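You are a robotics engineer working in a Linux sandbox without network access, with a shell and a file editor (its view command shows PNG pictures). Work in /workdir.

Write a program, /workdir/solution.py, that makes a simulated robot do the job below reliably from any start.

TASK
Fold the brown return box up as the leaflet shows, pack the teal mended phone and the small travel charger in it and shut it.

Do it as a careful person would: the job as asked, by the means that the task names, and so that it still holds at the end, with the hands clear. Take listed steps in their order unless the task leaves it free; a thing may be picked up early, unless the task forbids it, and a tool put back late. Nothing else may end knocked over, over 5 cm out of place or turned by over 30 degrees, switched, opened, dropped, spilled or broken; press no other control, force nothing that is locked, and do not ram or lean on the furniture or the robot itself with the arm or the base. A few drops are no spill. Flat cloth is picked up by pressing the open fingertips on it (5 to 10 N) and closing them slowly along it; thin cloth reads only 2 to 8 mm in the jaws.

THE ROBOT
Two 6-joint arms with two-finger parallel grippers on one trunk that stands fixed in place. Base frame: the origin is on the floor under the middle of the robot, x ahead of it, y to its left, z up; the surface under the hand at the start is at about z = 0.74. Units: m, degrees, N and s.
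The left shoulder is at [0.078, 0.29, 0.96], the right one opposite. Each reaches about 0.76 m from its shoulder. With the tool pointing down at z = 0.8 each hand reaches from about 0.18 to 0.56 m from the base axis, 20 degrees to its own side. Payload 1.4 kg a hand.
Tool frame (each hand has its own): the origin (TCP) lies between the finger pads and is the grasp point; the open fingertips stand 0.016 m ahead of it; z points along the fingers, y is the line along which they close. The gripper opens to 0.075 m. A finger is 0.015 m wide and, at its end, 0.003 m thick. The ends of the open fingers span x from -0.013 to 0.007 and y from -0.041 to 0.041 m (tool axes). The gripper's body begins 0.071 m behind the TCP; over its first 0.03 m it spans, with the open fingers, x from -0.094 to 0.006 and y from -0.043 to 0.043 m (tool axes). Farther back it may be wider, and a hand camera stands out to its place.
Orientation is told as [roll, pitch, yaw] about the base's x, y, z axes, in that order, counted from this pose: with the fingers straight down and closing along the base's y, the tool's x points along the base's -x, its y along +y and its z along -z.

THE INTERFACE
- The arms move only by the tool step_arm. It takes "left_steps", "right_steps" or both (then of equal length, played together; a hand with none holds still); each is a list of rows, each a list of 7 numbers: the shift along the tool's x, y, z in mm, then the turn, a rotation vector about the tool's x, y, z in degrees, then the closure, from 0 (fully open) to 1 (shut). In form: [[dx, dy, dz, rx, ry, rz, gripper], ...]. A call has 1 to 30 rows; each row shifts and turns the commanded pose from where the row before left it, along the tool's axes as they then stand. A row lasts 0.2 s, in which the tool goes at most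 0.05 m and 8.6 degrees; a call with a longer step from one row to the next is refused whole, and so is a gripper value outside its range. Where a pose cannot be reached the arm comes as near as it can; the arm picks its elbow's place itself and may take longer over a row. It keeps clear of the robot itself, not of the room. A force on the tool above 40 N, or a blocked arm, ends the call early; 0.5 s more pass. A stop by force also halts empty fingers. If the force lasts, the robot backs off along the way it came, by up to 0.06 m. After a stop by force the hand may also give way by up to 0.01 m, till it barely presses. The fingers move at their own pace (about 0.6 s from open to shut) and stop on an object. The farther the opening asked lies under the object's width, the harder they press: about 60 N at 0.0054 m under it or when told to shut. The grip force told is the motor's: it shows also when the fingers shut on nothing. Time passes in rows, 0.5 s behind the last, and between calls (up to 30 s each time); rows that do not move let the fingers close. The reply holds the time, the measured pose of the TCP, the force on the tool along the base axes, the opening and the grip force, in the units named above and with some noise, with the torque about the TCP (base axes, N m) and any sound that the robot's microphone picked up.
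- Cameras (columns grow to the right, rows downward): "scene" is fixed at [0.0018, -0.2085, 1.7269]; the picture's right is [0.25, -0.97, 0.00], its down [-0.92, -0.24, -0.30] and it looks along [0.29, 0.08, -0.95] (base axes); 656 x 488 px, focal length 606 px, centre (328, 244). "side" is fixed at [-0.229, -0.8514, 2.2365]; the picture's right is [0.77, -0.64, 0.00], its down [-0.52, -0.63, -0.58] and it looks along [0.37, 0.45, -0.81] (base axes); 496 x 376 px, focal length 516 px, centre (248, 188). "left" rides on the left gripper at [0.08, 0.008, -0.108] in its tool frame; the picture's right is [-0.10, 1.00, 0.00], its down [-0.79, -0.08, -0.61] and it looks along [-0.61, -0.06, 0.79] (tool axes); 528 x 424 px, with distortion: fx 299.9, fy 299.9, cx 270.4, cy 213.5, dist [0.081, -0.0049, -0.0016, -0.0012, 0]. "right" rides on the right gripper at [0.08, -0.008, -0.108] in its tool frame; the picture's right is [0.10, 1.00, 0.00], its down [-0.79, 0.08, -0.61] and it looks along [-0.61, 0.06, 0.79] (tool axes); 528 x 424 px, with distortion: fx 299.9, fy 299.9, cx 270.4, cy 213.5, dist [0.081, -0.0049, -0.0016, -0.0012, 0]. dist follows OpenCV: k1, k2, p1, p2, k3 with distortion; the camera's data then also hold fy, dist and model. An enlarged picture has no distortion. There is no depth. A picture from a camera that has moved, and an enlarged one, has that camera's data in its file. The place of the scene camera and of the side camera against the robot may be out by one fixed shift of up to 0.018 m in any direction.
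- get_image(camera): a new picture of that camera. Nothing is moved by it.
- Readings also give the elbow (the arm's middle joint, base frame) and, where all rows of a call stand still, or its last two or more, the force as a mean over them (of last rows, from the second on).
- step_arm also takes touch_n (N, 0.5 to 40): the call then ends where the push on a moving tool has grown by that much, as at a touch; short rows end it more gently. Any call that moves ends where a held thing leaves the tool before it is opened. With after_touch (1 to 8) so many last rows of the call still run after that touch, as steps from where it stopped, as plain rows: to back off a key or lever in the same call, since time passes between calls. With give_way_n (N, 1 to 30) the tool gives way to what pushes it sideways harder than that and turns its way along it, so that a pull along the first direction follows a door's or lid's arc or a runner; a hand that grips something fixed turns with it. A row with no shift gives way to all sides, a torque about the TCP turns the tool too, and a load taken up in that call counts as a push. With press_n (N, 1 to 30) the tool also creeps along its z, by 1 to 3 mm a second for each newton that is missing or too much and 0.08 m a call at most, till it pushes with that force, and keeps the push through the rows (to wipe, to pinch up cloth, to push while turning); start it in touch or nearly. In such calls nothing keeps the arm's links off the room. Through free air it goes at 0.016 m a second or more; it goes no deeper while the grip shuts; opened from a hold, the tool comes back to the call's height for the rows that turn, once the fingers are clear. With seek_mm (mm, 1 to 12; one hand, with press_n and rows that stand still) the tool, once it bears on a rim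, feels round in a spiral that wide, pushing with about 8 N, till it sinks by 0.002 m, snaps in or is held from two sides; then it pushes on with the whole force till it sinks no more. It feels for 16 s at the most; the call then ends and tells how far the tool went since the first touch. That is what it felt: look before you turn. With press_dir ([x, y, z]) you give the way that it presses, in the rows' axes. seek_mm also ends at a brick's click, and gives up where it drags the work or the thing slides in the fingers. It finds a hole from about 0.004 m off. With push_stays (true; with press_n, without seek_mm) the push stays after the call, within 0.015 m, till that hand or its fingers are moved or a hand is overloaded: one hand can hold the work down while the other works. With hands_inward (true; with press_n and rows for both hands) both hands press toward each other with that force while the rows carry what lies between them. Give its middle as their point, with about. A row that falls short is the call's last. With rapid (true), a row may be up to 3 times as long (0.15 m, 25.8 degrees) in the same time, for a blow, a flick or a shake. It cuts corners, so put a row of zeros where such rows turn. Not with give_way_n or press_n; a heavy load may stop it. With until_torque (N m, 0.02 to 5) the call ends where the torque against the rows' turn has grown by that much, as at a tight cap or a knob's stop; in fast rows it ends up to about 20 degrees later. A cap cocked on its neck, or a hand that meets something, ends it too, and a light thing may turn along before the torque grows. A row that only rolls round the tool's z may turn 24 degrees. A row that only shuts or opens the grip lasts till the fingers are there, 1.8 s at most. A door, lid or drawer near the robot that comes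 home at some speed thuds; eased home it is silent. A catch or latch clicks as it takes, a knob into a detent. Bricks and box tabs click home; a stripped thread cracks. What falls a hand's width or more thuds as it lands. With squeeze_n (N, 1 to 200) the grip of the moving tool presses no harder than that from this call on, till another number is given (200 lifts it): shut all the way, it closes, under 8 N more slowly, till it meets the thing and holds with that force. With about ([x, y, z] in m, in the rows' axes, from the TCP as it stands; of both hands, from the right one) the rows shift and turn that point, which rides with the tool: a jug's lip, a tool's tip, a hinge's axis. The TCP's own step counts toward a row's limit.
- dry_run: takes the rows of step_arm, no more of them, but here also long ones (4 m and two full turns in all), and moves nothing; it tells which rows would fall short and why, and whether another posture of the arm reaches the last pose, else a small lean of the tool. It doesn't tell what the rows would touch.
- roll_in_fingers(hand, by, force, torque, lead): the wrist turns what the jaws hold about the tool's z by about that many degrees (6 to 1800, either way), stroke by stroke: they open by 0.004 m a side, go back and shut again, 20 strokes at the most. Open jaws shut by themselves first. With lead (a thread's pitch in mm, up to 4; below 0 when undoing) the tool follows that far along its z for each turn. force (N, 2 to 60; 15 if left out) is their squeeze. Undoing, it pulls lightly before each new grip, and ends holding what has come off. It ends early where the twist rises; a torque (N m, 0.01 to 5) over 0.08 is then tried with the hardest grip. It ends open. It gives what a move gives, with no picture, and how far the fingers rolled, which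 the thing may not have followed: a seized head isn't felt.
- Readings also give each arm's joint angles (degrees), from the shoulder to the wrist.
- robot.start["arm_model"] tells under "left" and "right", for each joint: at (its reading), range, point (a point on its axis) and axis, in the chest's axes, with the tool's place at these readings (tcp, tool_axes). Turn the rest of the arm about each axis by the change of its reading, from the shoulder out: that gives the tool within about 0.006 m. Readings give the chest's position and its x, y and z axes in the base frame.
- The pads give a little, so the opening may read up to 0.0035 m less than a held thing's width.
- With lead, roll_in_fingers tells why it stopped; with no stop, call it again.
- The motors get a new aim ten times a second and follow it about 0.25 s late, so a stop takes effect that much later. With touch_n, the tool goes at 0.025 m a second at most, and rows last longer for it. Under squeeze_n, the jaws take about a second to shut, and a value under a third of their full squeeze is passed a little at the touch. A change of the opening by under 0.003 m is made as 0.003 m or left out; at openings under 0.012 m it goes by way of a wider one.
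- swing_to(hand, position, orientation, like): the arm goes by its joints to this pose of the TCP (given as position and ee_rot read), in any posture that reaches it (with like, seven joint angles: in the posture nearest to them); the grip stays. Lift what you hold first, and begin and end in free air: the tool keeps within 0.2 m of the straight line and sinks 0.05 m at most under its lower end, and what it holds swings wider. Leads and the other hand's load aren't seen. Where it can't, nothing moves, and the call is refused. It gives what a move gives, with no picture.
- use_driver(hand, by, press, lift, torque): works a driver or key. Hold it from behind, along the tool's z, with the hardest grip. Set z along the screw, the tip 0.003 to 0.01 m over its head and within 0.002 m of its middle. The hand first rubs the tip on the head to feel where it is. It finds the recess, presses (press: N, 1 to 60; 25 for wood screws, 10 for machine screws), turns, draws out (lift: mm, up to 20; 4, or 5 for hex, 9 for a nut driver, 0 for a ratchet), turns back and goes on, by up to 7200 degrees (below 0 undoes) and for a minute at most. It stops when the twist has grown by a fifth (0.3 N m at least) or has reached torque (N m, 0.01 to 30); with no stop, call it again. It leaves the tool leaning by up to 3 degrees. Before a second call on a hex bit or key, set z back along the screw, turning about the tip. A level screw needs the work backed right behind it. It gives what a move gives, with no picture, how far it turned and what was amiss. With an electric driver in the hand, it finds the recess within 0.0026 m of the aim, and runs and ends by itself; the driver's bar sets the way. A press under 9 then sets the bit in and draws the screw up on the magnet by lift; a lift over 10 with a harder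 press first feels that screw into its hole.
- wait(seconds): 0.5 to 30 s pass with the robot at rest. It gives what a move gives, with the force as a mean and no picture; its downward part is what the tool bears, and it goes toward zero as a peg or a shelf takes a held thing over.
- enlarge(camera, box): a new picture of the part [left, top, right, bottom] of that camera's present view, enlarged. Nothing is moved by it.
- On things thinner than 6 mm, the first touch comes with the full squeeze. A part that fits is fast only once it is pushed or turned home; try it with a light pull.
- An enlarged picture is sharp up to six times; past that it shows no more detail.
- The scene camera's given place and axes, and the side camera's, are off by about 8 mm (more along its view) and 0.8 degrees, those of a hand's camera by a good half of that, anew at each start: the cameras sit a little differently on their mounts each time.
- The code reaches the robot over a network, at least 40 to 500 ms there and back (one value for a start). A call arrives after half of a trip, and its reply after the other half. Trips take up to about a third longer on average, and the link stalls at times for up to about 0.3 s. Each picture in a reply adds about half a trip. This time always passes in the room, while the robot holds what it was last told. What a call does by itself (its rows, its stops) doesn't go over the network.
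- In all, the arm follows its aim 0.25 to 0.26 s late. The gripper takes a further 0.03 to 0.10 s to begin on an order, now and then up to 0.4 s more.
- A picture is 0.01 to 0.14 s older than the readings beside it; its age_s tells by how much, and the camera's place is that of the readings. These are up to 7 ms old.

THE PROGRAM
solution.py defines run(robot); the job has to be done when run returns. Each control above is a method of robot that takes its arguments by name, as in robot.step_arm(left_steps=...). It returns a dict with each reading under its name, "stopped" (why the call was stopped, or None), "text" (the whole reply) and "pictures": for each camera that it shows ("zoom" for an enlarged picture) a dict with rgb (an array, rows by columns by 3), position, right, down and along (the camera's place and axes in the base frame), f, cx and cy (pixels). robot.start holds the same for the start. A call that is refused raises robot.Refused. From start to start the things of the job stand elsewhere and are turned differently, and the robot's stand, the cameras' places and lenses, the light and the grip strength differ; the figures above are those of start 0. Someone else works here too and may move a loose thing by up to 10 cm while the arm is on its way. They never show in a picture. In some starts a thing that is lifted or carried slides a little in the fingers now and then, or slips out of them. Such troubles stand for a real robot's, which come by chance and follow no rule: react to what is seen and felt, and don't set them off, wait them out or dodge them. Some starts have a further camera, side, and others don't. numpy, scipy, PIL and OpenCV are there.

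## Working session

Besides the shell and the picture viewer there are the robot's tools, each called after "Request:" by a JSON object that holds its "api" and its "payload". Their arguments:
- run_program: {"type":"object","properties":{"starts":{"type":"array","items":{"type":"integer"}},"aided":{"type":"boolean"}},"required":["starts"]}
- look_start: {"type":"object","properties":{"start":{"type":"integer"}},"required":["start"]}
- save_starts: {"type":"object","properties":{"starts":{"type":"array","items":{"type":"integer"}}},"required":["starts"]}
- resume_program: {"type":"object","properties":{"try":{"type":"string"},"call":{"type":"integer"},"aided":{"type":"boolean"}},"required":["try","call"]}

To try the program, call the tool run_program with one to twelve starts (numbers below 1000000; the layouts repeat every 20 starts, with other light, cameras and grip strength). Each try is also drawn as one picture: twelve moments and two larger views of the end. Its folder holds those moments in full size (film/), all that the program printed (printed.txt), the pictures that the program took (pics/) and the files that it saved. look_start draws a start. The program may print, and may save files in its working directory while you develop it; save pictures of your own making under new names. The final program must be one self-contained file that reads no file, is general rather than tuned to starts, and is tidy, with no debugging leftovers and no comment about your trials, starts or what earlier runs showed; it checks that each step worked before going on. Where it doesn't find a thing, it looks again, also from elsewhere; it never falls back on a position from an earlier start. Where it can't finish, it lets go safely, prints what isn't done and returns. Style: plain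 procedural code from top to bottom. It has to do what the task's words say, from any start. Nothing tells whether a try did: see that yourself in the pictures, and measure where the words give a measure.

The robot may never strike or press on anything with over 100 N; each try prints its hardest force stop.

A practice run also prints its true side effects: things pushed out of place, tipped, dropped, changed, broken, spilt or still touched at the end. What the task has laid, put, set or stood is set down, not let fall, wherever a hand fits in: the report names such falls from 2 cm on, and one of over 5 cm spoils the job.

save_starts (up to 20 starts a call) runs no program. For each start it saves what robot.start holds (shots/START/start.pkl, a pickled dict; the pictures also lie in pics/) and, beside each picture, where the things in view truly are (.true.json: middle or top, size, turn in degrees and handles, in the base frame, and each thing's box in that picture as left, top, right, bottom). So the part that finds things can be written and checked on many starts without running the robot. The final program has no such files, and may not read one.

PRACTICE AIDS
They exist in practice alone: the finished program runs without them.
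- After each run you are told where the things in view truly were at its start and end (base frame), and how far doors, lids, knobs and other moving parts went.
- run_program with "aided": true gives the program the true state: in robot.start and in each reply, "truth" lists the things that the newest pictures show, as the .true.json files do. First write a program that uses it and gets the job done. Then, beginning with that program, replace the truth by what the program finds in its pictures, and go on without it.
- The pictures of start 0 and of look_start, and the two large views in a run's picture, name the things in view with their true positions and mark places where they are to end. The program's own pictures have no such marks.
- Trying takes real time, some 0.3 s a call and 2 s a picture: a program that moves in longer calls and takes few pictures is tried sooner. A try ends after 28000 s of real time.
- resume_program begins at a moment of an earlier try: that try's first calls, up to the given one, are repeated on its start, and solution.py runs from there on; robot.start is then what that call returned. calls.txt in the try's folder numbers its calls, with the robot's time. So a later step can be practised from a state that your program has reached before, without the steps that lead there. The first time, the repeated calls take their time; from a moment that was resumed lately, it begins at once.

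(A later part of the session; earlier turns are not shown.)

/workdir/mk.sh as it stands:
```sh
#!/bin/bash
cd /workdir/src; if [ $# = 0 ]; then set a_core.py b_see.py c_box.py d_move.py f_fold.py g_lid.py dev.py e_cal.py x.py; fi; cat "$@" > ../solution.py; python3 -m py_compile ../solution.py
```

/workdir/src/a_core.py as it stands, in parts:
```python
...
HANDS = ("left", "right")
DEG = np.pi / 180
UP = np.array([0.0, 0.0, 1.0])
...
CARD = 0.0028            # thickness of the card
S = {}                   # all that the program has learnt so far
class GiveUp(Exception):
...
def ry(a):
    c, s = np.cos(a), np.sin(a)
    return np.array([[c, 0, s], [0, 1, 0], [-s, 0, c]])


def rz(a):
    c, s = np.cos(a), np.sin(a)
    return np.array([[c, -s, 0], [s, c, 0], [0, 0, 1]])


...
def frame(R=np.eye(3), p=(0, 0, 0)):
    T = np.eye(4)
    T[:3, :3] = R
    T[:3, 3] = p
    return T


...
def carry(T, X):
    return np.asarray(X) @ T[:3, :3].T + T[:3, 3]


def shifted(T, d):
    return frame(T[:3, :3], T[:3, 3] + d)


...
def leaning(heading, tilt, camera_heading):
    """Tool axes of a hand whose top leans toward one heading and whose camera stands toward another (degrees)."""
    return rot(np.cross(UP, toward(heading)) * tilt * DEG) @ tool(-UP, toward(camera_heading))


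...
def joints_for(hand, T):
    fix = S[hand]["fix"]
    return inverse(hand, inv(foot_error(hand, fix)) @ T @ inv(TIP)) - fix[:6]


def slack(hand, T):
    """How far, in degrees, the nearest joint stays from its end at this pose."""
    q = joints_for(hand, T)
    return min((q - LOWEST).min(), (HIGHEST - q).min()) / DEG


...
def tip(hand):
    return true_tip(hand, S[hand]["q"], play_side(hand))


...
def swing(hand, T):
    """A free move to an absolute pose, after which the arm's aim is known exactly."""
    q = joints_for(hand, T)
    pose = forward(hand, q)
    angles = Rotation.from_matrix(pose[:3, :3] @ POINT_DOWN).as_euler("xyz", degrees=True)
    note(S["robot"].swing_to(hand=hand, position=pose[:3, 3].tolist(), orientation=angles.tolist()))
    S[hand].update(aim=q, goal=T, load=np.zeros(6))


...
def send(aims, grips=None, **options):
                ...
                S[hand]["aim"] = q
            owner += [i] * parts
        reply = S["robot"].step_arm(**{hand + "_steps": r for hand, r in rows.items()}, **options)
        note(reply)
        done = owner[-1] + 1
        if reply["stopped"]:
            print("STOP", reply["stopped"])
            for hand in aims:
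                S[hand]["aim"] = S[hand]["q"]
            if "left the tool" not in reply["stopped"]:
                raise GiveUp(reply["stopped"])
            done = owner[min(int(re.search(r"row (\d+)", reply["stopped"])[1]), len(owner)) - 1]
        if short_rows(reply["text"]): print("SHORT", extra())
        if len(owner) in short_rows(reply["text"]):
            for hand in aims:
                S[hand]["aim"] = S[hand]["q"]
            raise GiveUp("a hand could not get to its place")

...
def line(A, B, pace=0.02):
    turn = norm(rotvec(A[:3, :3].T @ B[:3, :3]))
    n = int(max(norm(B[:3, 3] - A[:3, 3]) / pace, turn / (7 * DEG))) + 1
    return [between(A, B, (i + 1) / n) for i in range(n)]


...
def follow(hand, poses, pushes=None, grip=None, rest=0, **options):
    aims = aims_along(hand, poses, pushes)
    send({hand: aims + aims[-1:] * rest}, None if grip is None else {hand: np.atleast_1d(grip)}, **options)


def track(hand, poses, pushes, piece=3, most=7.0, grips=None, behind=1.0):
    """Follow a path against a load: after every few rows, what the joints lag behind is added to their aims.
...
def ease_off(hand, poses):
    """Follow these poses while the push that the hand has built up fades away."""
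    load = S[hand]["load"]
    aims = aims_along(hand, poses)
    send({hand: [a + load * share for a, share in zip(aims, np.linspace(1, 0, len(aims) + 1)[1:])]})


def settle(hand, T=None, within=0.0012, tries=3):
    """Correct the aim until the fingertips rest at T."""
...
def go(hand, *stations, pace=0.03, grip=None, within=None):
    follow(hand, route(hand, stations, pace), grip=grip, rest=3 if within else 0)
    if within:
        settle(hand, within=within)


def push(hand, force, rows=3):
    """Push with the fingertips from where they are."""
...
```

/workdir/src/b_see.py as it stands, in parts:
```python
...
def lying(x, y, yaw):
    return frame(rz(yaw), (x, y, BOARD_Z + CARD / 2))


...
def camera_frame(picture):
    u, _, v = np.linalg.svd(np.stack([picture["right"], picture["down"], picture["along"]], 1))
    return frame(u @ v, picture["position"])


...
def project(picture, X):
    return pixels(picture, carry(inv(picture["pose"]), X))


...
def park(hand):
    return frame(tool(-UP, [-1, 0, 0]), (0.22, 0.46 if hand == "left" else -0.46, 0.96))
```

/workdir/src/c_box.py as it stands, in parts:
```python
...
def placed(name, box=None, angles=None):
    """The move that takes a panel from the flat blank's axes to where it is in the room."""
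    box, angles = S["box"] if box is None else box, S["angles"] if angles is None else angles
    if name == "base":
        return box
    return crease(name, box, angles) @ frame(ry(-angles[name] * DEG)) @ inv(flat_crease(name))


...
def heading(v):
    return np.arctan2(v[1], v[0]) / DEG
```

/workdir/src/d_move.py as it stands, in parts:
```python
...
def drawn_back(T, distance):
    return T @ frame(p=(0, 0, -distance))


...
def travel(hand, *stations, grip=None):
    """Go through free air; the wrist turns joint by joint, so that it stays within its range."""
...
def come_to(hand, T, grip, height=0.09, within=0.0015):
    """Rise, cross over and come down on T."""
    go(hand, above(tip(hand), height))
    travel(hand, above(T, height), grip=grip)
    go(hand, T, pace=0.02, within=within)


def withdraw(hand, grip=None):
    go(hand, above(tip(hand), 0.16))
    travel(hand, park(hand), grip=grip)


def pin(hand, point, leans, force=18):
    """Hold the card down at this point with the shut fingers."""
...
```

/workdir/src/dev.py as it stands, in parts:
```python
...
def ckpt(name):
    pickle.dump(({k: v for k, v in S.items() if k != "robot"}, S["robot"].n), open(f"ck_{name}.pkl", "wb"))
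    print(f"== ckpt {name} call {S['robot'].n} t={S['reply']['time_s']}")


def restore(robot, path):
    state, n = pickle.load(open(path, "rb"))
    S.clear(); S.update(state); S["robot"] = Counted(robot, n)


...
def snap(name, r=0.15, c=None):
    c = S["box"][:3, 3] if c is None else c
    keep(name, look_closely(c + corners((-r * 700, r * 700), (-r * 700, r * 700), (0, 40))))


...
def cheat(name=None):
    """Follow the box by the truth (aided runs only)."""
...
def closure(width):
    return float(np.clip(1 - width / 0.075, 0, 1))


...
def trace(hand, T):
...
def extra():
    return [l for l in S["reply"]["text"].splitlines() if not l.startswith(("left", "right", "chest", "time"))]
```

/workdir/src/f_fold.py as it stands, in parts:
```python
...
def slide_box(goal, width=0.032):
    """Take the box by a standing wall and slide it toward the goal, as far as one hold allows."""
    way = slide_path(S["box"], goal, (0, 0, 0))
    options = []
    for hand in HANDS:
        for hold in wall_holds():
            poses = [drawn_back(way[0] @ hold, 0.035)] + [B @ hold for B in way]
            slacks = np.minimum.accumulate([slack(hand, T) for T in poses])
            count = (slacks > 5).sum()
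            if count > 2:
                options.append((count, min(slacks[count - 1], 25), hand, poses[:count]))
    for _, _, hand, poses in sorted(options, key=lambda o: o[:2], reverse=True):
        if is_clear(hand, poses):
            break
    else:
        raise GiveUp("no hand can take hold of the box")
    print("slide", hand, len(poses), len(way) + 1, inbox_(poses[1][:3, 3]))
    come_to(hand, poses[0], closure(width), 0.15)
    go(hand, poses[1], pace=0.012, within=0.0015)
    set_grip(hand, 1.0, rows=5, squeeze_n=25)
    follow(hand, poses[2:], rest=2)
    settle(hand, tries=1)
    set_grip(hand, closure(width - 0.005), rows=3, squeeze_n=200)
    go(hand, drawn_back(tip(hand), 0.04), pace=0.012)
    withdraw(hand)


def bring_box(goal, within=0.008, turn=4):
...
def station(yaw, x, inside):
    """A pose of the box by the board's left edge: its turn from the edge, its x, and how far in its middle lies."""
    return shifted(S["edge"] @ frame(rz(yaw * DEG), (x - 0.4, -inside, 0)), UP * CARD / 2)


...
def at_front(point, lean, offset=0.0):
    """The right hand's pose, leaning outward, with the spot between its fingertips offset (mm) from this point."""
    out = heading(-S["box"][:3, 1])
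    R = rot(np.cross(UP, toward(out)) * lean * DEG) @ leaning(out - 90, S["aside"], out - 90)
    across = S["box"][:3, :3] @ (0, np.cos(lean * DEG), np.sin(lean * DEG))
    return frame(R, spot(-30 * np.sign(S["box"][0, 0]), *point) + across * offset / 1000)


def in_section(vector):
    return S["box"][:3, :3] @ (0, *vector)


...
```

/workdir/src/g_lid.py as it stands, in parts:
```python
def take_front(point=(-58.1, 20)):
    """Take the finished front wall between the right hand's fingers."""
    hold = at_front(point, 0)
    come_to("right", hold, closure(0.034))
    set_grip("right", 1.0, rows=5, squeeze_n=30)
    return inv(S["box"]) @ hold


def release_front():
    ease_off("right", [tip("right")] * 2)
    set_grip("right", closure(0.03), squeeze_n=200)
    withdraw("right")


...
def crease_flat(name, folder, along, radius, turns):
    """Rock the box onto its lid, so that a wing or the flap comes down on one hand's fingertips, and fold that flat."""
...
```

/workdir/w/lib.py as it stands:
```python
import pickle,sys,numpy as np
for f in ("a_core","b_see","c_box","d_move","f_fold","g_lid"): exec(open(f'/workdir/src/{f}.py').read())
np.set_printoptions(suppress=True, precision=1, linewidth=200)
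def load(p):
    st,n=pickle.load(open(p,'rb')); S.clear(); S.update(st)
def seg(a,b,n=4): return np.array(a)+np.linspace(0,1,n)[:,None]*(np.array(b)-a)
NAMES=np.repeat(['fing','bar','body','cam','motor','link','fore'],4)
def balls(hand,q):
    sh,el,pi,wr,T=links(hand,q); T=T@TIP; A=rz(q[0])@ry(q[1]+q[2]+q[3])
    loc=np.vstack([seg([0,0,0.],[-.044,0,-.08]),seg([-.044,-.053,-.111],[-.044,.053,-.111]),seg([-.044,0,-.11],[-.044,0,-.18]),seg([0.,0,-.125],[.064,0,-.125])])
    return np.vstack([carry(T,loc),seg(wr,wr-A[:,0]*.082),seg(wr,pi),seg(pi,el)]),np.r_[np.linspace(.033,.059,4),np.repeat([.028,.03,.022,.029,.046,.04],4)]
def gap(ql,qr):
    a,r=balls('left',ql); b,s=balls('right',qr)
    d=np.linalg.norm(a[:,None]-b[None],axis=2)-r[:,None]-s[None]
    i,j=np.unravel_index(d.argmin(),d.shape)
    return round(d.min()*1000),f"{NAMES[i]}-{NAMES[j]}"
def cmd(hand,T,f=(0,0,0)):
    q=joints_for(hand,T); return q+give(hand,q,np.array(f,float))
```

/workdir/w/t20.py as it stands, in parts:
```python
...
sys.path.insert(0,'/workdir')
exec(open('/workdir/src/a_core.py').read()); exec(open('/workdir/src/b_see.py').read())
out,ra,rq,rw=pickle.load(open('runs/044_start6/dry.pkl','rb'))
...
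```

View /workdir/w/m.png

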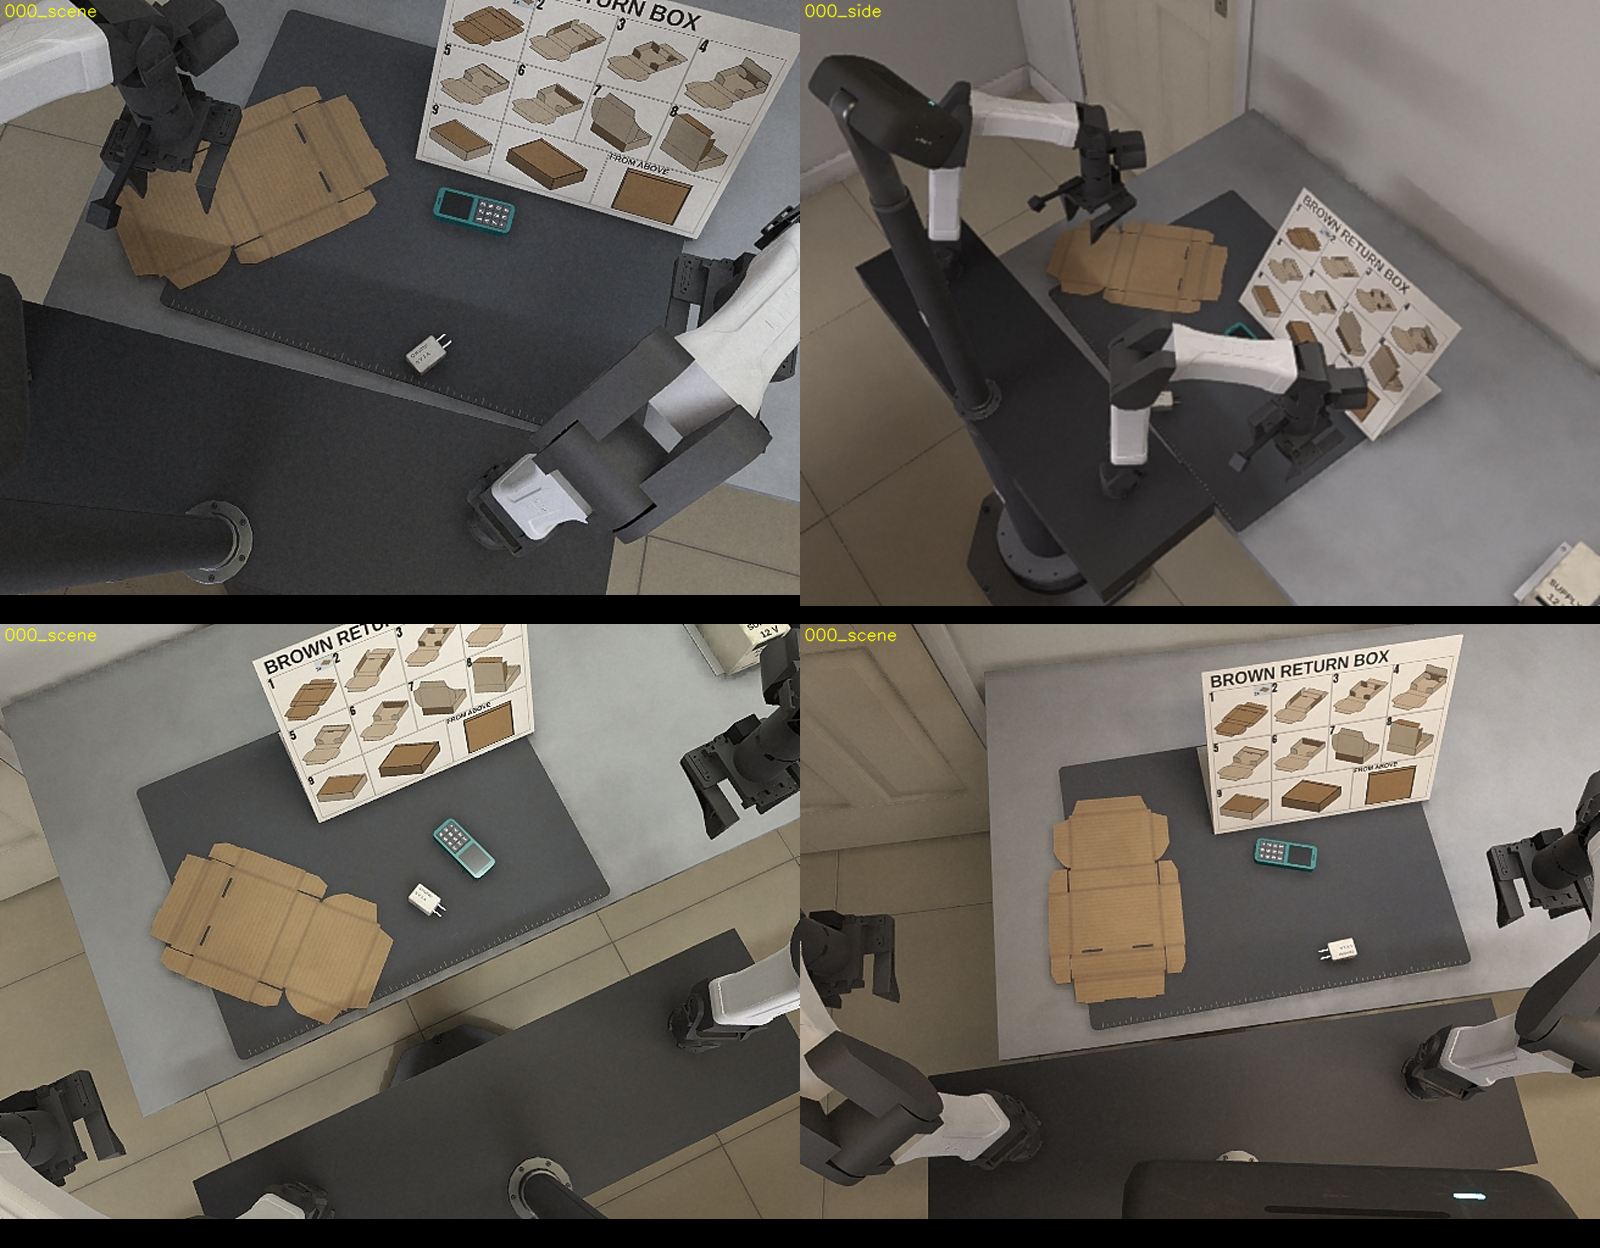

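```bash
cd /workdir && cat > w/t28.py <<'EOF'
exec(open('/workdir/w/lib.py').read())
st=pickle.load(open('shots/6/start.pkl','rb')); p=dict(st['pictures']['scene']); p['pose']=camera_frame(p)
px=(np.array([(1214,833),(1429,800),(1463,635),(1202,672)])-(800,624))*656/800
def pts(x):
    T=frame(rz(x[2])@ry(-x[3]),(x[0],x[1],.746)); return carry(T,[(0,0,0),(0,-x[4],0),(x[5],-x[4],0),(x[5],0,0)])
r=least_squares(lambda x:(project(p,pts(x))-px).ravel(),[.55,-.05,0,.8,.4,.3])
print(r.x*[1000,1000,1/DEG,1/DEG,1000,1000],r.fun,pts(r.x)*1000)
EOF
python3 w/t28.py
python3 - <<'EOF'
p='/workdir/src/f_fold.py'; s=open(p).read()
s=s.replace('''    follow(hand, poses[2:], rest=2)
    settle(hand, tries=1)
''','''    follow(hand, [shifted(T, UP * 0.007) for T in poses[1:]] + line(shifted(poses[-1], UP * 0.007), poses[-1], 0.003), rest=2)
    print("off", (tip(hand) - poses[-1])[:3, 3] * 1000)
''')
open(p,'w').write(s)
EOF
cat > src/x.py <<'EOF'


def run(robot):
    restore(robot, "/workdir/runs/064_start6/ck_flap.pkl")
    bring_box(station(86, 0.455, 0.13), 0.015, 6)
    ckpt("turned")
    crease_flat("left wing", "right", 0.008, 0.022, (0, 12, 24))
    cheat("lwing")
    ckpt("lwing")
    crease_flat("right wing", "left", 0.008, 0.022, (0, 12, -12))
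    cheat("rwing")
    ckpt("rwing")
EOF
./mk.sh
```

```text
[561.4 -53.9   2.2  60.3 423.4 304.2] [ 0.4 -0.  -0.1 -0.   0.1  0.1 -0.3 -0.1] [[ 561.4  -53.9  746. ]
 [ 577.7 -477.   746. ]
 [ 728.4 -471.2 1010.2]
 [ 712.1  -48.1 1010.2]]
```

Request:
{"api": "resume_program", "payload": {"try": "064_start6", "call": 526, "aided": true}}

```text
start 6: the program crashed; ended at 730 s after 5 calls; force stops 0; side effects: none; picture: runs/065_start6/film.png
truly, at the start (base frame, m): brown return box middle [0.405, 0.143, 0.747], turned -92.0 degrees; teal mended phone middle [0.484, -0.181, 0.754], turned -107.0 degrees; brown return box inside top [0.407, 0.143, 0.749], turned -92.0 degrees; small travel charger middle [0.29, -0.237, 0.757], turned 96.0 degrees; brown return box left front ear middle [0.327, 0.247, 0.747], turned to -0.0 degrees (shut 90.0, open 0.0); brown return box left side middle [0.409, 0.244, 0.747], turned to -0.0 degrees (shut 90.0, open 0.0); brown return box inner wall middle [0.278, 0.148, 0.747], turned to 0.0 degrees (shut 90.0, open 0.0); brown return box left back ear middle [0.489, 0.241, 0.747], turned to 0.0 degrees (shut 90.0, open 0.0); brown return box wall top middle [0.301, 0.147, 0.747], turned to 0.0 degrees (shut 90.0, open 0.0); brown return box front wall middle [0.324, 0.146, 0.747], turned to -0.0 degrees (shut 90.0, open 0.0)
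truly, at the end (base frame, m): brown return box middle [0.346, 0.038, 0.747], turned 1.0 degrees; teal mended phone middle [0.484, -0.181, 0.754], turned -107.0 degrees; brown return box inside top [0.346, 0.039, 0.749], turned 1.0 degrees; small travel charger middle [0.29, -0.237, 0.757], turned 96.0 degrees; brown return box right side middle [0.428, 0.04, 0.767], turned to 89.3 degrees (shut 90.0, open 0.0); brown return box right back ear middle [0.404, 0.098, 0.767], turned to 88.1 degrees (shut 90.0, open 0.0); brown return box wall top middle [0.348, -0.021, 0.786], turned to 91.1 degrees (shut 90.0, open 0.0); brown return box inner wall middle [0.347, -0.017, 0.767], turned to 87.9 degrees (shut 90.0, open 0.0); brown return box front wall middle [0.348, -0.024, 0.767], turned to 89.2 degrees (shut 90.0, open 0.0); brown return box back wall middle [0.344, 0.115, 0.76], turned to 37.8 degrees (shut 90.0, open 0.0); brown return box right lid wing middle [0.434, 0.176, 0.811], turned to 0.1 degrees (shut 90.0, open 0.0); brown return box left back ear middle [0.285, 0.095, 0.767], turned to 89.0 degrees (shut 90.0, open 0.0); brown return box lid middle [0.343, 0.172, 0.81], turned to 4.6 degrees (shut 90.0, open 0.0); brown return box left side middle [0.264, 0.036, 0.767], turned to 89.3 degrees (shut 90.0, open 0.0); black work board middle [0.486, -0.124, 0.743], turned -88.0 degrees; brown return box lid flap middle [0.342, 0.202, 0.858], turned to 95.1 degrees (shut 90.0, open 0.0)
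truly, parts that move: brown return box left front ear turns from 90 (shut) to 0 (open) degrees: -0 at the start, -0 to -0 on the way, -0 at the end; brown return box left side turns from 90 (shut) to 0 (open) degrees: -0 at the start, -0 to 89.3 on the way, 89.3 at the end; brown return box inner wall turns from 90 (shut) to 0 (open) degrees: 0 at the start, 0 to 87.9 on the way, 87.9 at the end; brown return box left back ear turns from 90 (shut) to 0 (open) degrees: 0 at the start, 0 to 89.6 on the way, 89 at the end; brown return box wall top turns from 90 (shut) to 0 (open) degrees: 0 at the start, 0 to 91.1 on the way, 91.1 at the end; brown return box front wall turns from 90 (shut) to 0 (open) degrees: -0 at the start, -0 to 89.2 on the way, 89.2 at the end; brown return box lid flap turns from 90 (shut) to 0 (open) degrees: 1.4 at the start, 1.4 to 172 on the way, 95.1 at the end; brown return box left lid wing turns from 90 (shut) to 0 (open) degrees: 1.3 at the start, 1.3 to 1.3 on the way, 1.3 at the end
slide left 24 24 [81.8 -5.  22. ]
Traceback (most recent call last):
  File "solution.py", line 1425, in run
    bring_box(station(86, 0.455, 0.13), 0.015, 6)
    ~~~~~~~~~^^^^^^^^^^^^^^^^^^^^^^^^^^^^^^^^^^^^
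  File "solution.py", line 980, in bring_box
    slide_box(goal)
    ~~~~~~~~~^^^^^^
  File "solution.py", line 965, in slide_box
    come_to(hand, poses[0], closure(width), 0.15)
    ~~~~~~~^^^^^^^^^^^^^^^^^^^^^^^^^^^^^^^^^^^^^^
  File "solution.py", line 820, in come_to
    go(hand, T, pace=0.02, within=within)
    ~~^^^^^^^^^^^^^^^^^^^^^^^^^^^^^^^^^^^
  File "solution.py", line 343, in go
    settle(hand, within=within)
    ~~~~~~^^^^^^^^^^^^^^^^^^^^^
  File "solution.py", line 330, in settle
    raise GiveUp(f"something is in the way of the {hand} hand")
<run_path>.GiveUp: something is in the way of the left hand
```

```bash
cd /workdir && cat > w/t27.py <<'EOF'
exec(open('/workdir/w/lib.py').read())
np.set_printoptions(precision=2)
for f in ('runs/058_start6/ck_back.pkl','runs/064_start6/ck_flap.pkl','runs/062_start6/ck_diag.pkl'):
  load(f)
  for h in HANDS: print(f,h,(S[h]["aim"]-S[h]["q"])/DEG, S[h]["q"]/DEG)
EOF
python3 w/t27.py; cat runs/065_start6/calls.txt | tail -50
```

```text
runs/058_start6/ck_back.pkl left [ 0.87 -0.74 -0.3   1.3  -1.14  1.69] [ 37.53  -2.72 108.7   75.56   0.27  35.02]
runs/058_start6/ck_back.pkl right [-0.26 -0.62  0.34  0.7  -0.43 -0.37] [-38.32  -2.55 108.17  77.68   0.35 -34.96]
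runs/064_start6/ck_flap.pkl left [ 1.02 -0.53 -0.24 -0.33 -1.04  1.55] [ 37.38  -2.93 108.63  76.13   0.17  35.17]
runs/064_start6/ck_flap.pkl right [-0.54 -0.93  0.8   0.36  0.69 -0.97] [-38.03  -2.24 107.71  78.02   0.57 -34.37]
runs/062_start6/ck_diag.pkl left [ 0.66 -0.67 -0.62  1.2   0.11  1.2 ] [ 37.74  -2.79 109.02  75.66  -0.98  35.51]
runs/062_start6/ck_diag.pkl right [-0.03 -0.65  0.9   0.1   0.49 -0.36] [-38.54  -2.52 107.6   78.28   0.77 -34.98]
482 656.7 s step_arm
483 657.7 s step_arm
484 659.9 s step_arm
485 660.1 s enlarge
486 660.3 s dry_run
487 661.1 s step_arm
488 663.1 s step_arm
489 665.6 s step_arm
490 666.4 s step_arm
491 667.2 s step_arm
492 669.3 s step_arm
493 670.1 s step_arm
494 670.9 s step_arm
495 671.8 s step_arm
496 671.9 s dry_run
497 672.7 s step_arm
498 677.4 s step_arm
499 679.2 s step_arm
500 680.0 s step_arm
501 681.0 s step_arm
502 681.9 s step_arm
503 687.2 s step_arm
504 687.3 s get_image
505 688.6 s step_arm
506 689.9 s step_arm
507 691.1 s step_arm
508 692.3 s step_arm
509 693.5 s step_arm
510 694.8 s step_arm
511 696.0 s step_arm
512 697.2 s step_arm
513 698.5 s step_arm
514 699.7 s step_arm
515 700.5 s step_arm
516 700.6 s get_image
517 704.6 s step_arm
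518 706.4 s step_arm
519 708.0 s step_arm
520 709.1 s step_arm
521 712.1 s step_arm
522 713.3 s step_arm
523 717.9 s step_arm
524 719.4 s step_arm
525 721.6 s step_arm
526 721.7 s enlarge
527 722.0 s dry_run
528 722.8 s step_arm
529 727.0 s step_arm
530 729.0 s step_arm
531 729.8 s step_arm
```

View /workdir/runs/065_start6/film.png

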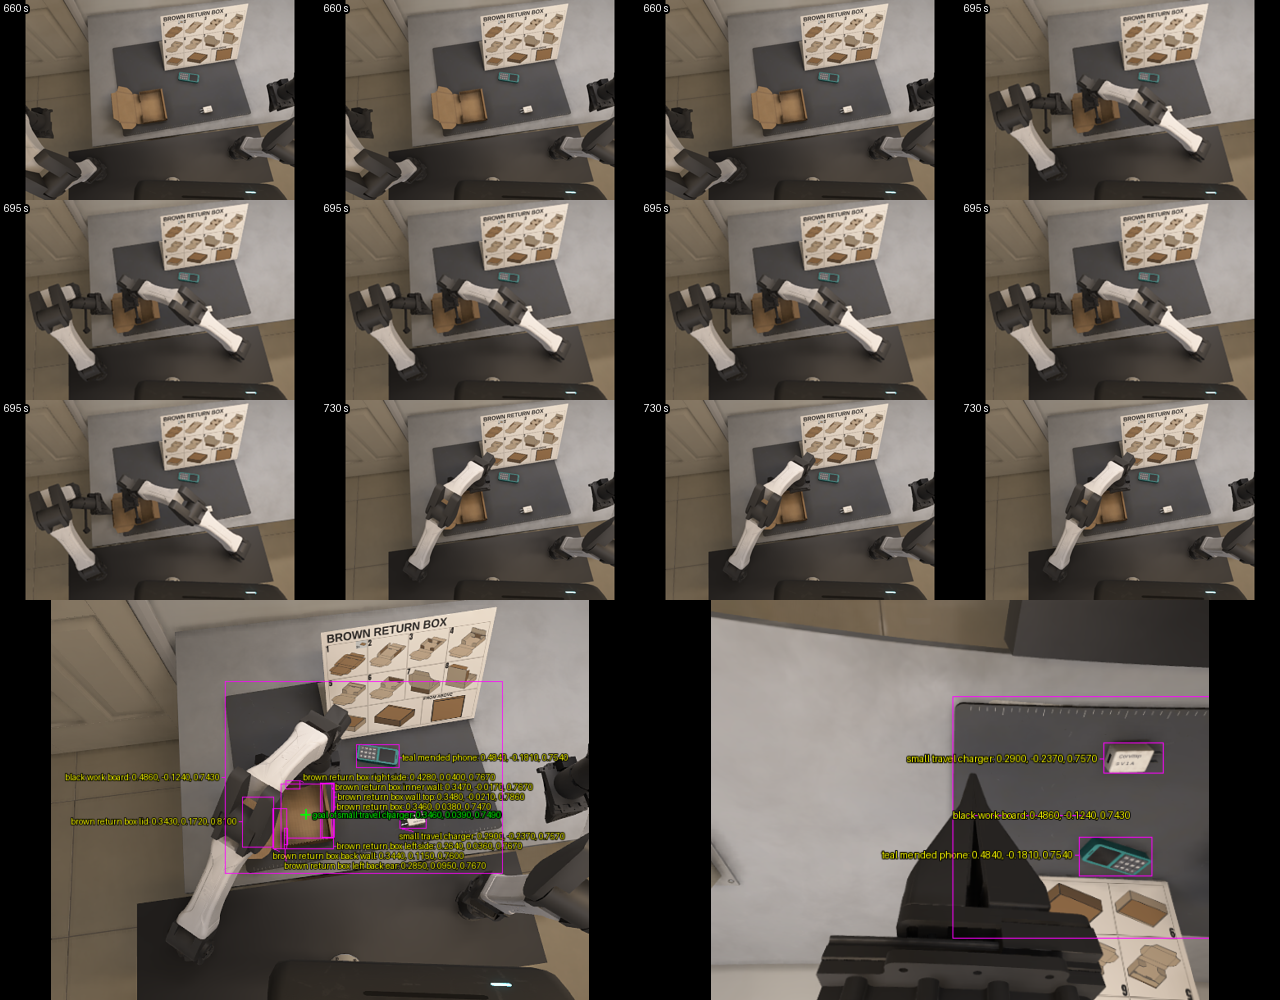

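```bash
cd /workdir && python3 - <<'EOF'
p='/workdir/src/a_core.py'; s=open(p).read()
s=s.replace('''                S[hand]["aim"] = S[hand]["q"]
            if "left''','''                S[hand].update(aim=S[hand]["q"], astray=True)
            if "left''')
s=s.replace('''                S[hand]["aim"] = S[hand]["q"]
            raise GiveUp("a hand''','''                S[hand].update(aim=S[hand]["q"], astray=True)
            raise GiveUp("a hand''')
s=s.replace("S[hand].update(aim=q, goal=T, load","S[hand].update(aim=q, goal=T, astray=False, load")
open(p,'w').write(s)
p='/workdir/src/d_move.py'; s=open(p).read()
s=s.replace('''    travel(hand, park(hand), grip=grip)
''','''    travel(hand, park(hand), grip=grip)
    if S[hand]["astray"]:
        swing(hand, park(hand))
''')
open(p,'w').write(s)
EOF
sed -i 's|    bring_box(station(86|    for h in HANDS: swing(h, park(h))\n    bring_box(station(86|' src/x.py; ./mk.sh
```

```text
(no output)
```

Request:
{"api": "resume_program", "payload": {"try": "064_start6", "call": 526, "aided": true}}

```text
start 6: the program ran to its end; ended at 872 s after 97 calls; force stops 0; side effects: none; picture: runs/066_start6/film.png
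truly, at the start (base frame, m): brown return box middle [0.405, 0.143, 0.747], turned -92.0 degrees; teal mended phone middle [0.484, -0.181, 0.754], turned -107.0 degrees; brown return box inside top [0.407, 0.143, 0.749], turned -92.0 degrees; small travel charger middle [0.29, -0.237, 0.757], turned 96.0 degrees; brown return box left front ear middle [0.327, 0.247, 0.747], turned to -0.0 degrees (shut 90.0, open 0.0); brown return box left side middle [0.409, 0.244, 0.747], turned to -0.0 degrees (shut 90.0, open 0.0); brown return box inner wall middle [0.278, 0.148, 0.747], turned to 0.0 degrees (shut 90.0, open 0.0); brown return box left back ear middle [0.489, 0.241, 0.747], turned to 0.0 degrees (shut 90.0, open 0.0); brown return box wall top middle [0.301, 0.147, 0.747], turned to 0.0 degrees (shut 90.0, open 0.0); brown return box front wall middle [0.324, 0.146, 0.747], turned to -0.0 degrees (shut 90.0, open 0.0)
truly, at the end (base frame, m): brown return box middle [0.449, 0.085, 0.747], turned 88.0 degrees; teal mended phone middle [0.484, -0.181, 0.754], turned -107.0 degrees; brown return box inside top [0.448, 0.085, 0.749], turned 88.0 degrees; small travel charger middle [0.29, -0.237, 0.757], turned 96.0 degrees; brown return box right lid wing middle [0.325, 0.165, 0.822], turned to 95.9 degrees (shut 90.0, open 0.0); brown return box lid flap middle [0.285, 0.09, 0.858], turned to 95.1 degrees (shut 90.0, open 0.0); brown return box right back ear middle [0.392, 0.146, 0.767], turned to 88.1 degrees (shut 90.0, open 0.0); brown return box lid middle [0.315, 0.089, 0.809], turned to 4.7 degrees (shut 90.0, open 0.0); brown return box right side middle [0.452, 0.167, 0.767], turned to 89.2 degrees (shut 90.0, open 0.0)
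truly, parts that move: brown return box left front ear turns from 90 (shut) to 0 (open) degrees: -0 at the start, -0 to 89.5 on the way, 89.5 at the end; brown return box left side turns from 90 (shut) to 0 (open) degrees: -0 at the start, -0 to 89.3 on the way, 89.2 at the end; brown return box inner wall turns from 90 (shut) to 0 (open) degrees: 0 at the start, 0 to 87.9 on the way, 87.9 at the end; brown return box left back ear turns from 90 (shut) to 0 (open) degrees: 0 at the start, 0 to 89 on the way, 88.9 at the end; brown return box wall top turns from 90 (shut) to 0 (open) degrees: 0 at the start, 0 to 91.1 on the way, 91.1 at the end; brown return box front wall turns from 90 (shut) to 0 (open) degrees: -0 at the start, -0 to 89.2 on the way, 89.2 at the end; brown return box lid flap turns from 90 (shut) to 0 (open) degrees: 95.1 at the start, 95.1 to 95.1 on the way, 95.1 at the end; brown return box left lid wing turns from 90 (shut) to 0 (open) degrees: 1.3 at the start, 1.3 to 172 on the way, 95.4 at the end
slide left 24 24 [81.8 -5.  22. ]
off [-2.  -0.6  2.1]
slid box [0.447, 0.085, 0.747] 88.0 tilt 0 | flap 95, Rback ear 88, lid 5, Rside 89 
== ckpt turned call 546 t=753.9
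rocked rtip [-98.4 168.1  -2.9] w 0.0 F [-0.4 -4.   3.8] ltip [  3.6 158.9  -2.3] w 0.0 F [ 0.   2.7 26.6] box [0.432, 0.087, 0.791] 88.0 tilt 42 | lid 4, Lwing 25, flap 95, back 38, Rwing 2, Rback ear 88, Lback ear 89, Lside 89, Rside 89, top 91, inner 88, front 89 
left wing peak rtip [-55.2 166.1   1.8] w 0.0 F [ 0.1 -1.7  7.1] box [0.432, 0.087, 0.791] 88.0 tilt 42 | Lwing 172, lid 4, flap 95, back 38, Rwing 2, Lback ear 89, Rback ear 88, Lside 89, Rside 89, top 91, inner 88, front 89 
lwing box [0.449, 0.086, 0.747] 89.0 tilt 0 | Rwing 2, flap 95, Rback ear 88, lid 4, Rside 89 
== ckpt lwing call 583 t=811.4
rocked ltip [100.2 166.2  -1.5] w 0.0 F [-0.1  0.7  1.2] rtip [-10.2 157.3  -4.8] w 0.0 F [-0.9 -4.1 28. ] box [0.432, 0.085, 0.793] 88.0 tilt 43 | lid 5, Rwing 22, flap 95, Lwing 95, back 38, Lback ear 89, Rback ear 88, Rside 89, Lside 89, top 91, inner 88, front 89 
right wing peak ltip [ 54.8 168.6   2.9] w 0.0 F [-0.4  1.4  7.9] box [0.432, 0.085, 0.793] 88.0 tilt 43 | Rwing 172, lid 5, flap 95, Lwing 95, back 38, Rback ear 88, Lback ear 89, Rside 89, Lside 89, top 91, inner 88, front 89 
rwing box [0.449, 0.085, 0.747] 88.0 tilt 0 | Rwing 96, flap 95, Rback ear 88, lid 5, Rside 89 
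== ckpt rwing call 623 t=872.0
```

```bash
cd /workdir && cat >> src/g_lid.py <<'EOF'


def on_corner(back, lid, lean, width, depth, along=0.02):
    """The left hand's pose astride the lid's front corner, with its rear fingertip this far down the lid's outer face."""
    P = placed("lid", angles={"back": back, "lid": lid})
    rear = heading(S["box"][:3, 1])
    R = leaning(rear, lean, rear + 90)
    across = S["box"][:3, :3] @ (0, np.cos(lean * DEG), -np.sin(lean * DEG))
    return frame(R, carry(P, (along, 0.215 - depth, -CARD / 2 - 0.0005)) - across * width / 2)


def lid_way(keys, counts):
    """Each key holds the back wall's and the lid's crease angles, the hand's lean, its opening and depth (mm), and its push."""
    rows = np.vstack([keys[:1]] + [np.linspace(a, b, n + 1)[1:] for a, b, n in zip(keys, keys[1:], counts)])
    return ([on_corner(*row[:3], *row[3:5] / 1000) for row in rows], [[(in_section(row[5:]), None)] for row in rows],
            [closure(row[3] / 1000) for row in rows])
EOF
cat > w/t29.py <<'EOF'
exec(open('/workdir/w/lib.py').read())
load('runs/066_start6/ck_rwing.pkl')
for by in (0.0,0.1,0.19):
 for bx in (0.345,0.4):
  S["box"]=lying(bx,by,0)
  for aside in (15,30):
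    S["aside"]=aside
    r=at_front((-58,20),0); qr=joints_for("right",r)
    out=[]
    for back,lid,lean in ((38,5,52),(88,5,50),(90,10,45),(90,20,40),(90,45,15),(88,74,8),(90,90,8)):
        T=on_corner(back,lid,lean,0.028,0.02,0.03)
        out.append(f"{slack('left',T):.0f}/{gap(joints_for('left',T),qr)[0]}")
    print(bx,by,aside,round(slack("right",r)),out)
EOF
python3 w/t29.py
```

```text
0.345 0.0 15 48 ['32/113', '36/14', '42/2', '48/-11', '30/-34', '26/-43', '31/-39']
0.345 0.0 30 35 ['32/122', '36/33', '42/24', '48/15', '30/-29', '26/-33', '31/-18']
0.4 0.0 15 55 ['32/112', '36/13', '41/2', '42/-11', '19/-36', '13/-43', '17/-39']
0.4 0.0 30 45 ['32/122', '36/33', '41/24', '42/15', '19/-25', '13/-32', '17/-18']
0.345 0.1 15 46 ['23/113', '34/13', '39/1', '41/-12', '34/-33', '35/-44', '40/-40']
0.345 0.1 30 56 ['23/122', '34/33', '39/23', '41/14', '34/-34', '35/-30', '40/-19']
0.4 0.1 15 42 ['17/113', '30/13', '32/1', '34/-12', '26/-33', '27/-44', '31/-40']
0.4 0.1 30 60 ['17/122', '30/32', '32/23', '34/14', '26/-32', '27/-31', '31/-19']
0.345 0.19 15 30 ['4/113', '18/13', '23/1', '28/-12', '33/-34', '38/-44', '44/-40']
0.345 0.19 30 44 ['4/122', '18/32', '23/23', '28/13', '33/-32', '38/-26', '44/-19']
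0.4 0.19 15 19 ['-3/112', '12/12', '17/0', '22/-13', '26/-34', '31/-44', '36/-40']
0.4 0.19 30 42 ['-3/122', '12/32', '17/23', '22/14', '26/-35', '31/-29', '36/-19']
```

```bash
cd /workdir && cat > src/x.py <<'EOF'


def run(robot):
    restore(robot, "/workdir/runs/066_start6/ck_rwing.pkl")
    bring_box(station(0, 0.355, 0.16), 0.015, 6)
    ckpt("home")
    S["aside"] = 30
    take_front()
    poses, pushes, grips = lid_way([(30, 3, 52, 46, 14, 0, 0), (42, 5, 52, 46, 14, 0, 0), (70, 8, 52, 40, 14, -1.3, 0.5), (86, 10, 50, 28, 18, -2, -1), (89, 18, 40, 28, 23, -1.5, -3.5)], (3, 7, 5, 4))
    come_to("left", drawn_back(poses[0], 0.03), closure(0.046), 0.16)
    S["trace"] = "left"; S["watch"] = ["back wall", "lid"]
    track("left", poses, pushes, grips=grips, most=3)
    ckpt("upright")
    release_front()
    trace("left", poses[-1])
    poses, pushes, grips = lid_way([(89, 18, 40, 28, 23, -1.5, -3.5), (89, 45, 15, 28, 23, -0.5, -3.5), (86, 72, 8, 28, 26, 0.5, -3.5), (84, 84, 8, 28, 27, 1, -4)], (7, 8, 4))
    track("left", poses, pushes, grips=grips, most=3)
    ckpt("entered")
EOF
./mk.sh
```

```text
(no output)
```

Request:
{"api": "resume_program", "payload": {"try": "066_start6", "call": 623, "aided": true}}

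```text
start 6: the program ran to its end; ended at 949 s after 64 calls; force stops 0; side effects: return box lid is still touched; picture: runs/067_start6/film.png
truly, at the start (base frame, m): brown return box middle [0.405, 0.143, 0.747], turned -92.0 degrees; teal mended phone middle [0.484, -0.181, 0.754], turned -107.0 degrees; brown return box inside top [0.407, 0.143, 0.749], turned -92.0 degrees; small travel charger middle [0.29, -0.237, 0.757], turned 96.0 degrees; brown return box left front ear middle [0.327, 0.247, 0.747], turned to -0.0 degrees (shut 90.0, open 0.0); brown return box left side middle [0.409, 0.244, 0.747], turned to -0.0 degrees (shut 90.0, open 0.0); brown return box inner wall middle [0.278, 0.148, 0.747], turned to 0.0 degrees (shut 90.0, open 0.0); brown return box left back ear middle [0.489, 0.241, 0.747], turned to 0.0 degrees (shut 90.0, open 0.0); brown return box wall top middle [0.301, 0.147, 0.747], turned to 0.0 degrees (shut 90.0, open 0.0); brown return box front wall middle [0.324, 0.146, 0.747], turned to -0.0 degrees (shut 90.0, open 0.0)
truly, at the end (base frame, m): brown return box middle [0.353, 0.055, 0.747], turned 3.0 degrees; teal mended phone middle [0.484, -0.181, 0.754], turned -107.0 degrees; brown return box inside top [0.353, 0.057, 0.749], turned 3.0 degrees; small travel charger middle [0.29, -0.237, 0.757], turned 96.0 degrees; brown return box lid flap middle [0.355, 0.007, 0.791], turned to 95.5 degrees (shut 90.0, open 0.0); brown return box wall top middle [0.355, -0.003, 0.787], turned to 89.6 degrees (shut 90.0, open 0.0); brown return box lid middle [0.352, 0.064, 0.797], turned to 84.0 degrees (shut 90.0, open 0.0); brown return box inner wall middle [0.355, 0.001, 0.767], turned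 to 89.4 degrees (shut 90.0, open 0.0); brown return box front wall middle [0.356, -0.007, 0.767], turned to 89.2 degrees (shut 90.0, open 0.0); brown return box right lid wing middle [0.428, 0.063, 0.783], turned to 95.5 degrees (shut 90.0, open 0.0); brown return box right side middle [0.434, 0.059, 0.767], turned to 89.1 degrees (shut 90.0, open 0.0); brown return box left lid wing middle [0.277, 0.056, 0.783], turned to 94.9 degrees (shut 90.0, open 0.0); brown return box back wall middle [0.35, 0.118, 0.767], turned to 85.7 degrees (shut 90.0, open 0.0); brown return box right back ear middle [0.409, 0.116, 0.767], turned to 89.1 degrees (shut 90.0, open 0.0); brown return box left side middle [0.271, 0.051, 0.767], turned to 89.2 degrees (shut 90.0, open 0.0); brown return box left back ear middle [0.29, 0.111, 0.767], turned to 89.1 degrees (shut 90.0, open 0.0)
truly, parts that move: brown return box left front ear turns from 90 (shut) to 0 (open) degrees: -0 at the start, -0 to 89.5 on the way, 89.5 at the end; brown return box left side turns from 90 (shut) to 0 (open) degrees: -0 at the start, -0 to 89.3 on the way, 89.2 at the end; brown return box inner wall turns from 90 (shut) to 0 (open) degrees: 0 at the start, 0 to 89.6 on the way, 89.4 at the end; brown return box left back ear turns from 90 (shut) to 0 (open) degrees: 0 at the start, 0 to 90.1 on the way, 89.1 at the end; brown return box wall top turns from 90 (shut) to 0 (open) degrees: 0 at the start, 0 to 91.1 on the way, 89.6 at the end; brown return box front wall turns from 90 (shut) to 0 (open) degrees: -0 at the start, -0 to 89.4 on the way, 89.2 at the end; brown return box lid flap turns from 90 (shut) to 0 (open) degrees: 95.1 at the start, 95.1 to 106.3 on the way, 95.5 at the end; brown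 return box left lid wing turns from 90 (shut) to 0 (open) degrees: 1.3 at the start, 1.3 to 172 on the way, 94.9 at the end
slide left 24 24 [81.8 -5.  22. ]
off [ 0.6 -0.1  2.5]
slid box [0.355, 0.053, 0.747] 3.0 tilt 0 | flap 95, Lwing 95, lid 5, Rwing 96, Lback ear 89, back 38, Rback ear 88 
== ckpt home call 641 t=902.5
w46 [ 16.3 150.5 107. ] [-3.7 -3.2 -1.3] F [1.9 1.2 0.1] flap 98, lid 7, Rwing 96, Lwing 95, back 42
w43 [ 21.  130.4 127.4] [ 1.  -0.5 -2. ] F [ 1.9  1.4 -0.2] flap 95, lid 7, Rwing 96, Lwing 95, back 49
w43 [ 19.5 104.6 143.9] [-0.5 -0.  -0.2] F [2.4 0.5 0. ] flap 95, lid 8, Rwing 96, Lwing 95, back 61
w37 [ 19.9  76.5 153.8] [-0.1 -1.1  3.5] F [ 2.2  2.  -0.9] flap 95, lid 10, Rwing 96, Lwing 95, back 72
w30 [ 17.5  55.9 145.4] [-2.5  1.3 -2.2] F [ 0.8  0.7 -1. ] flap 95, lid 11, Rwing 96, Lwing 95, back 80
w27 [ 22.6  36.5 141.8] [ 2.6 -0.   0.5] F [-1.7  1.8 -0.1] flap 95, lid 12, Rwing 96, Lwing 95, back 88
w27 [ 21.4  27.3 131.8] [ 1.4  0.6 -4.2] F [-2.   0.3  1.9] flap 103, lid 15, Rwing 96, Lwing 95, back 91
== ckpt upright call 668 t=931.2
w27 [ 20.8  27.2 131.2] [ 0.8  0.6 -4.8] F [-2.3  1.1  1.3] flap 105, lid 15, Rwing 96, Lwing 95, back 90
w27 [ 19.6  12.  125.5] [-0.4 -2.  -4.9] F [-1.5  1.3  1.7] flap 106, lid 23, Rwing 96, Lwing 95, back 91
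w27 [ 19.3  -2.5 117. ] [-0.7  0.8 -2. ] F [-2.2  0.7  1.7] flap 106, lid 32, Rwing 96, Lwing 95, back 91
w27 [ 19.  -15.2 105.2] [-1.   1.1 -0.6] F [-2.3  2.3  1.9] flap 106, lid 42, Rwing 96, Lwing 95, back 91
w27 [ 18.8 -24.1  94.2] [-1.2 -0.1  0.6] F [-2.9  1.7  2.6] flap 105, lid 51, Rwing 96, Lwing 95, back 91
w27 [ 19.  -31.5  81.4] [-1.  -2.   1.2] F [-2.2  0.5  2.1] flap 105, lid 61, Rwing 96, Lwing 95, back 91
w28 [ 18.9 -33.2  67.2] [-1.1 -0.7 -1.1] F [-0.9 -1.3  3. ] flap 101, lid 77, Rwing 96, Lwing 95, back 84
w27 [ 18.3 -31.5  55.9] [-1.7  1.9 -4.7] F [ 0.3 -0.6  1.7] flap 96, lid 84, Rwing 96, Lwing 95, back 86
== ckpt entered call 687 t=949.0
```

```bash
cd /workdir && cat > src/x.py <<'EOF'


def run(robot):
    restore(robot, "/workdir/runs/067_start6/ck_entered.pkl")
    S["watch"] = ["back wall", "lid", "top"]
    poses, pushes, grips = lid_way([(86, 85, 8, 28, 27, 0, -4), (90, 90, 16, 28, 27, -0.5, -5), (90, 90, 16, 28, 27, -1, -12)], (6, 6))
    track("left", poses[1:], pushes[1:], grips=grips[1:], most=3)
    print(extra())
    ckpt("pressed")
    T = tip("left")
    ease_off("left", [shifted(T, UP * z) for z in (0.001, 0.001, 0.002, 0.003)])
    trace("left", T)
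    for z in (0.008, 0.02, 0.05):
        go("left", shifted(T, UP * z), pace=0.005); trace("left", T)
    withdraw("left")
    cheat("shut")
    S["robot"].wait(seconds=20)
    cheat("shut2")
    snap("closed", 0.16)
EOF
./mk.sh
```

```text
(no output)
```

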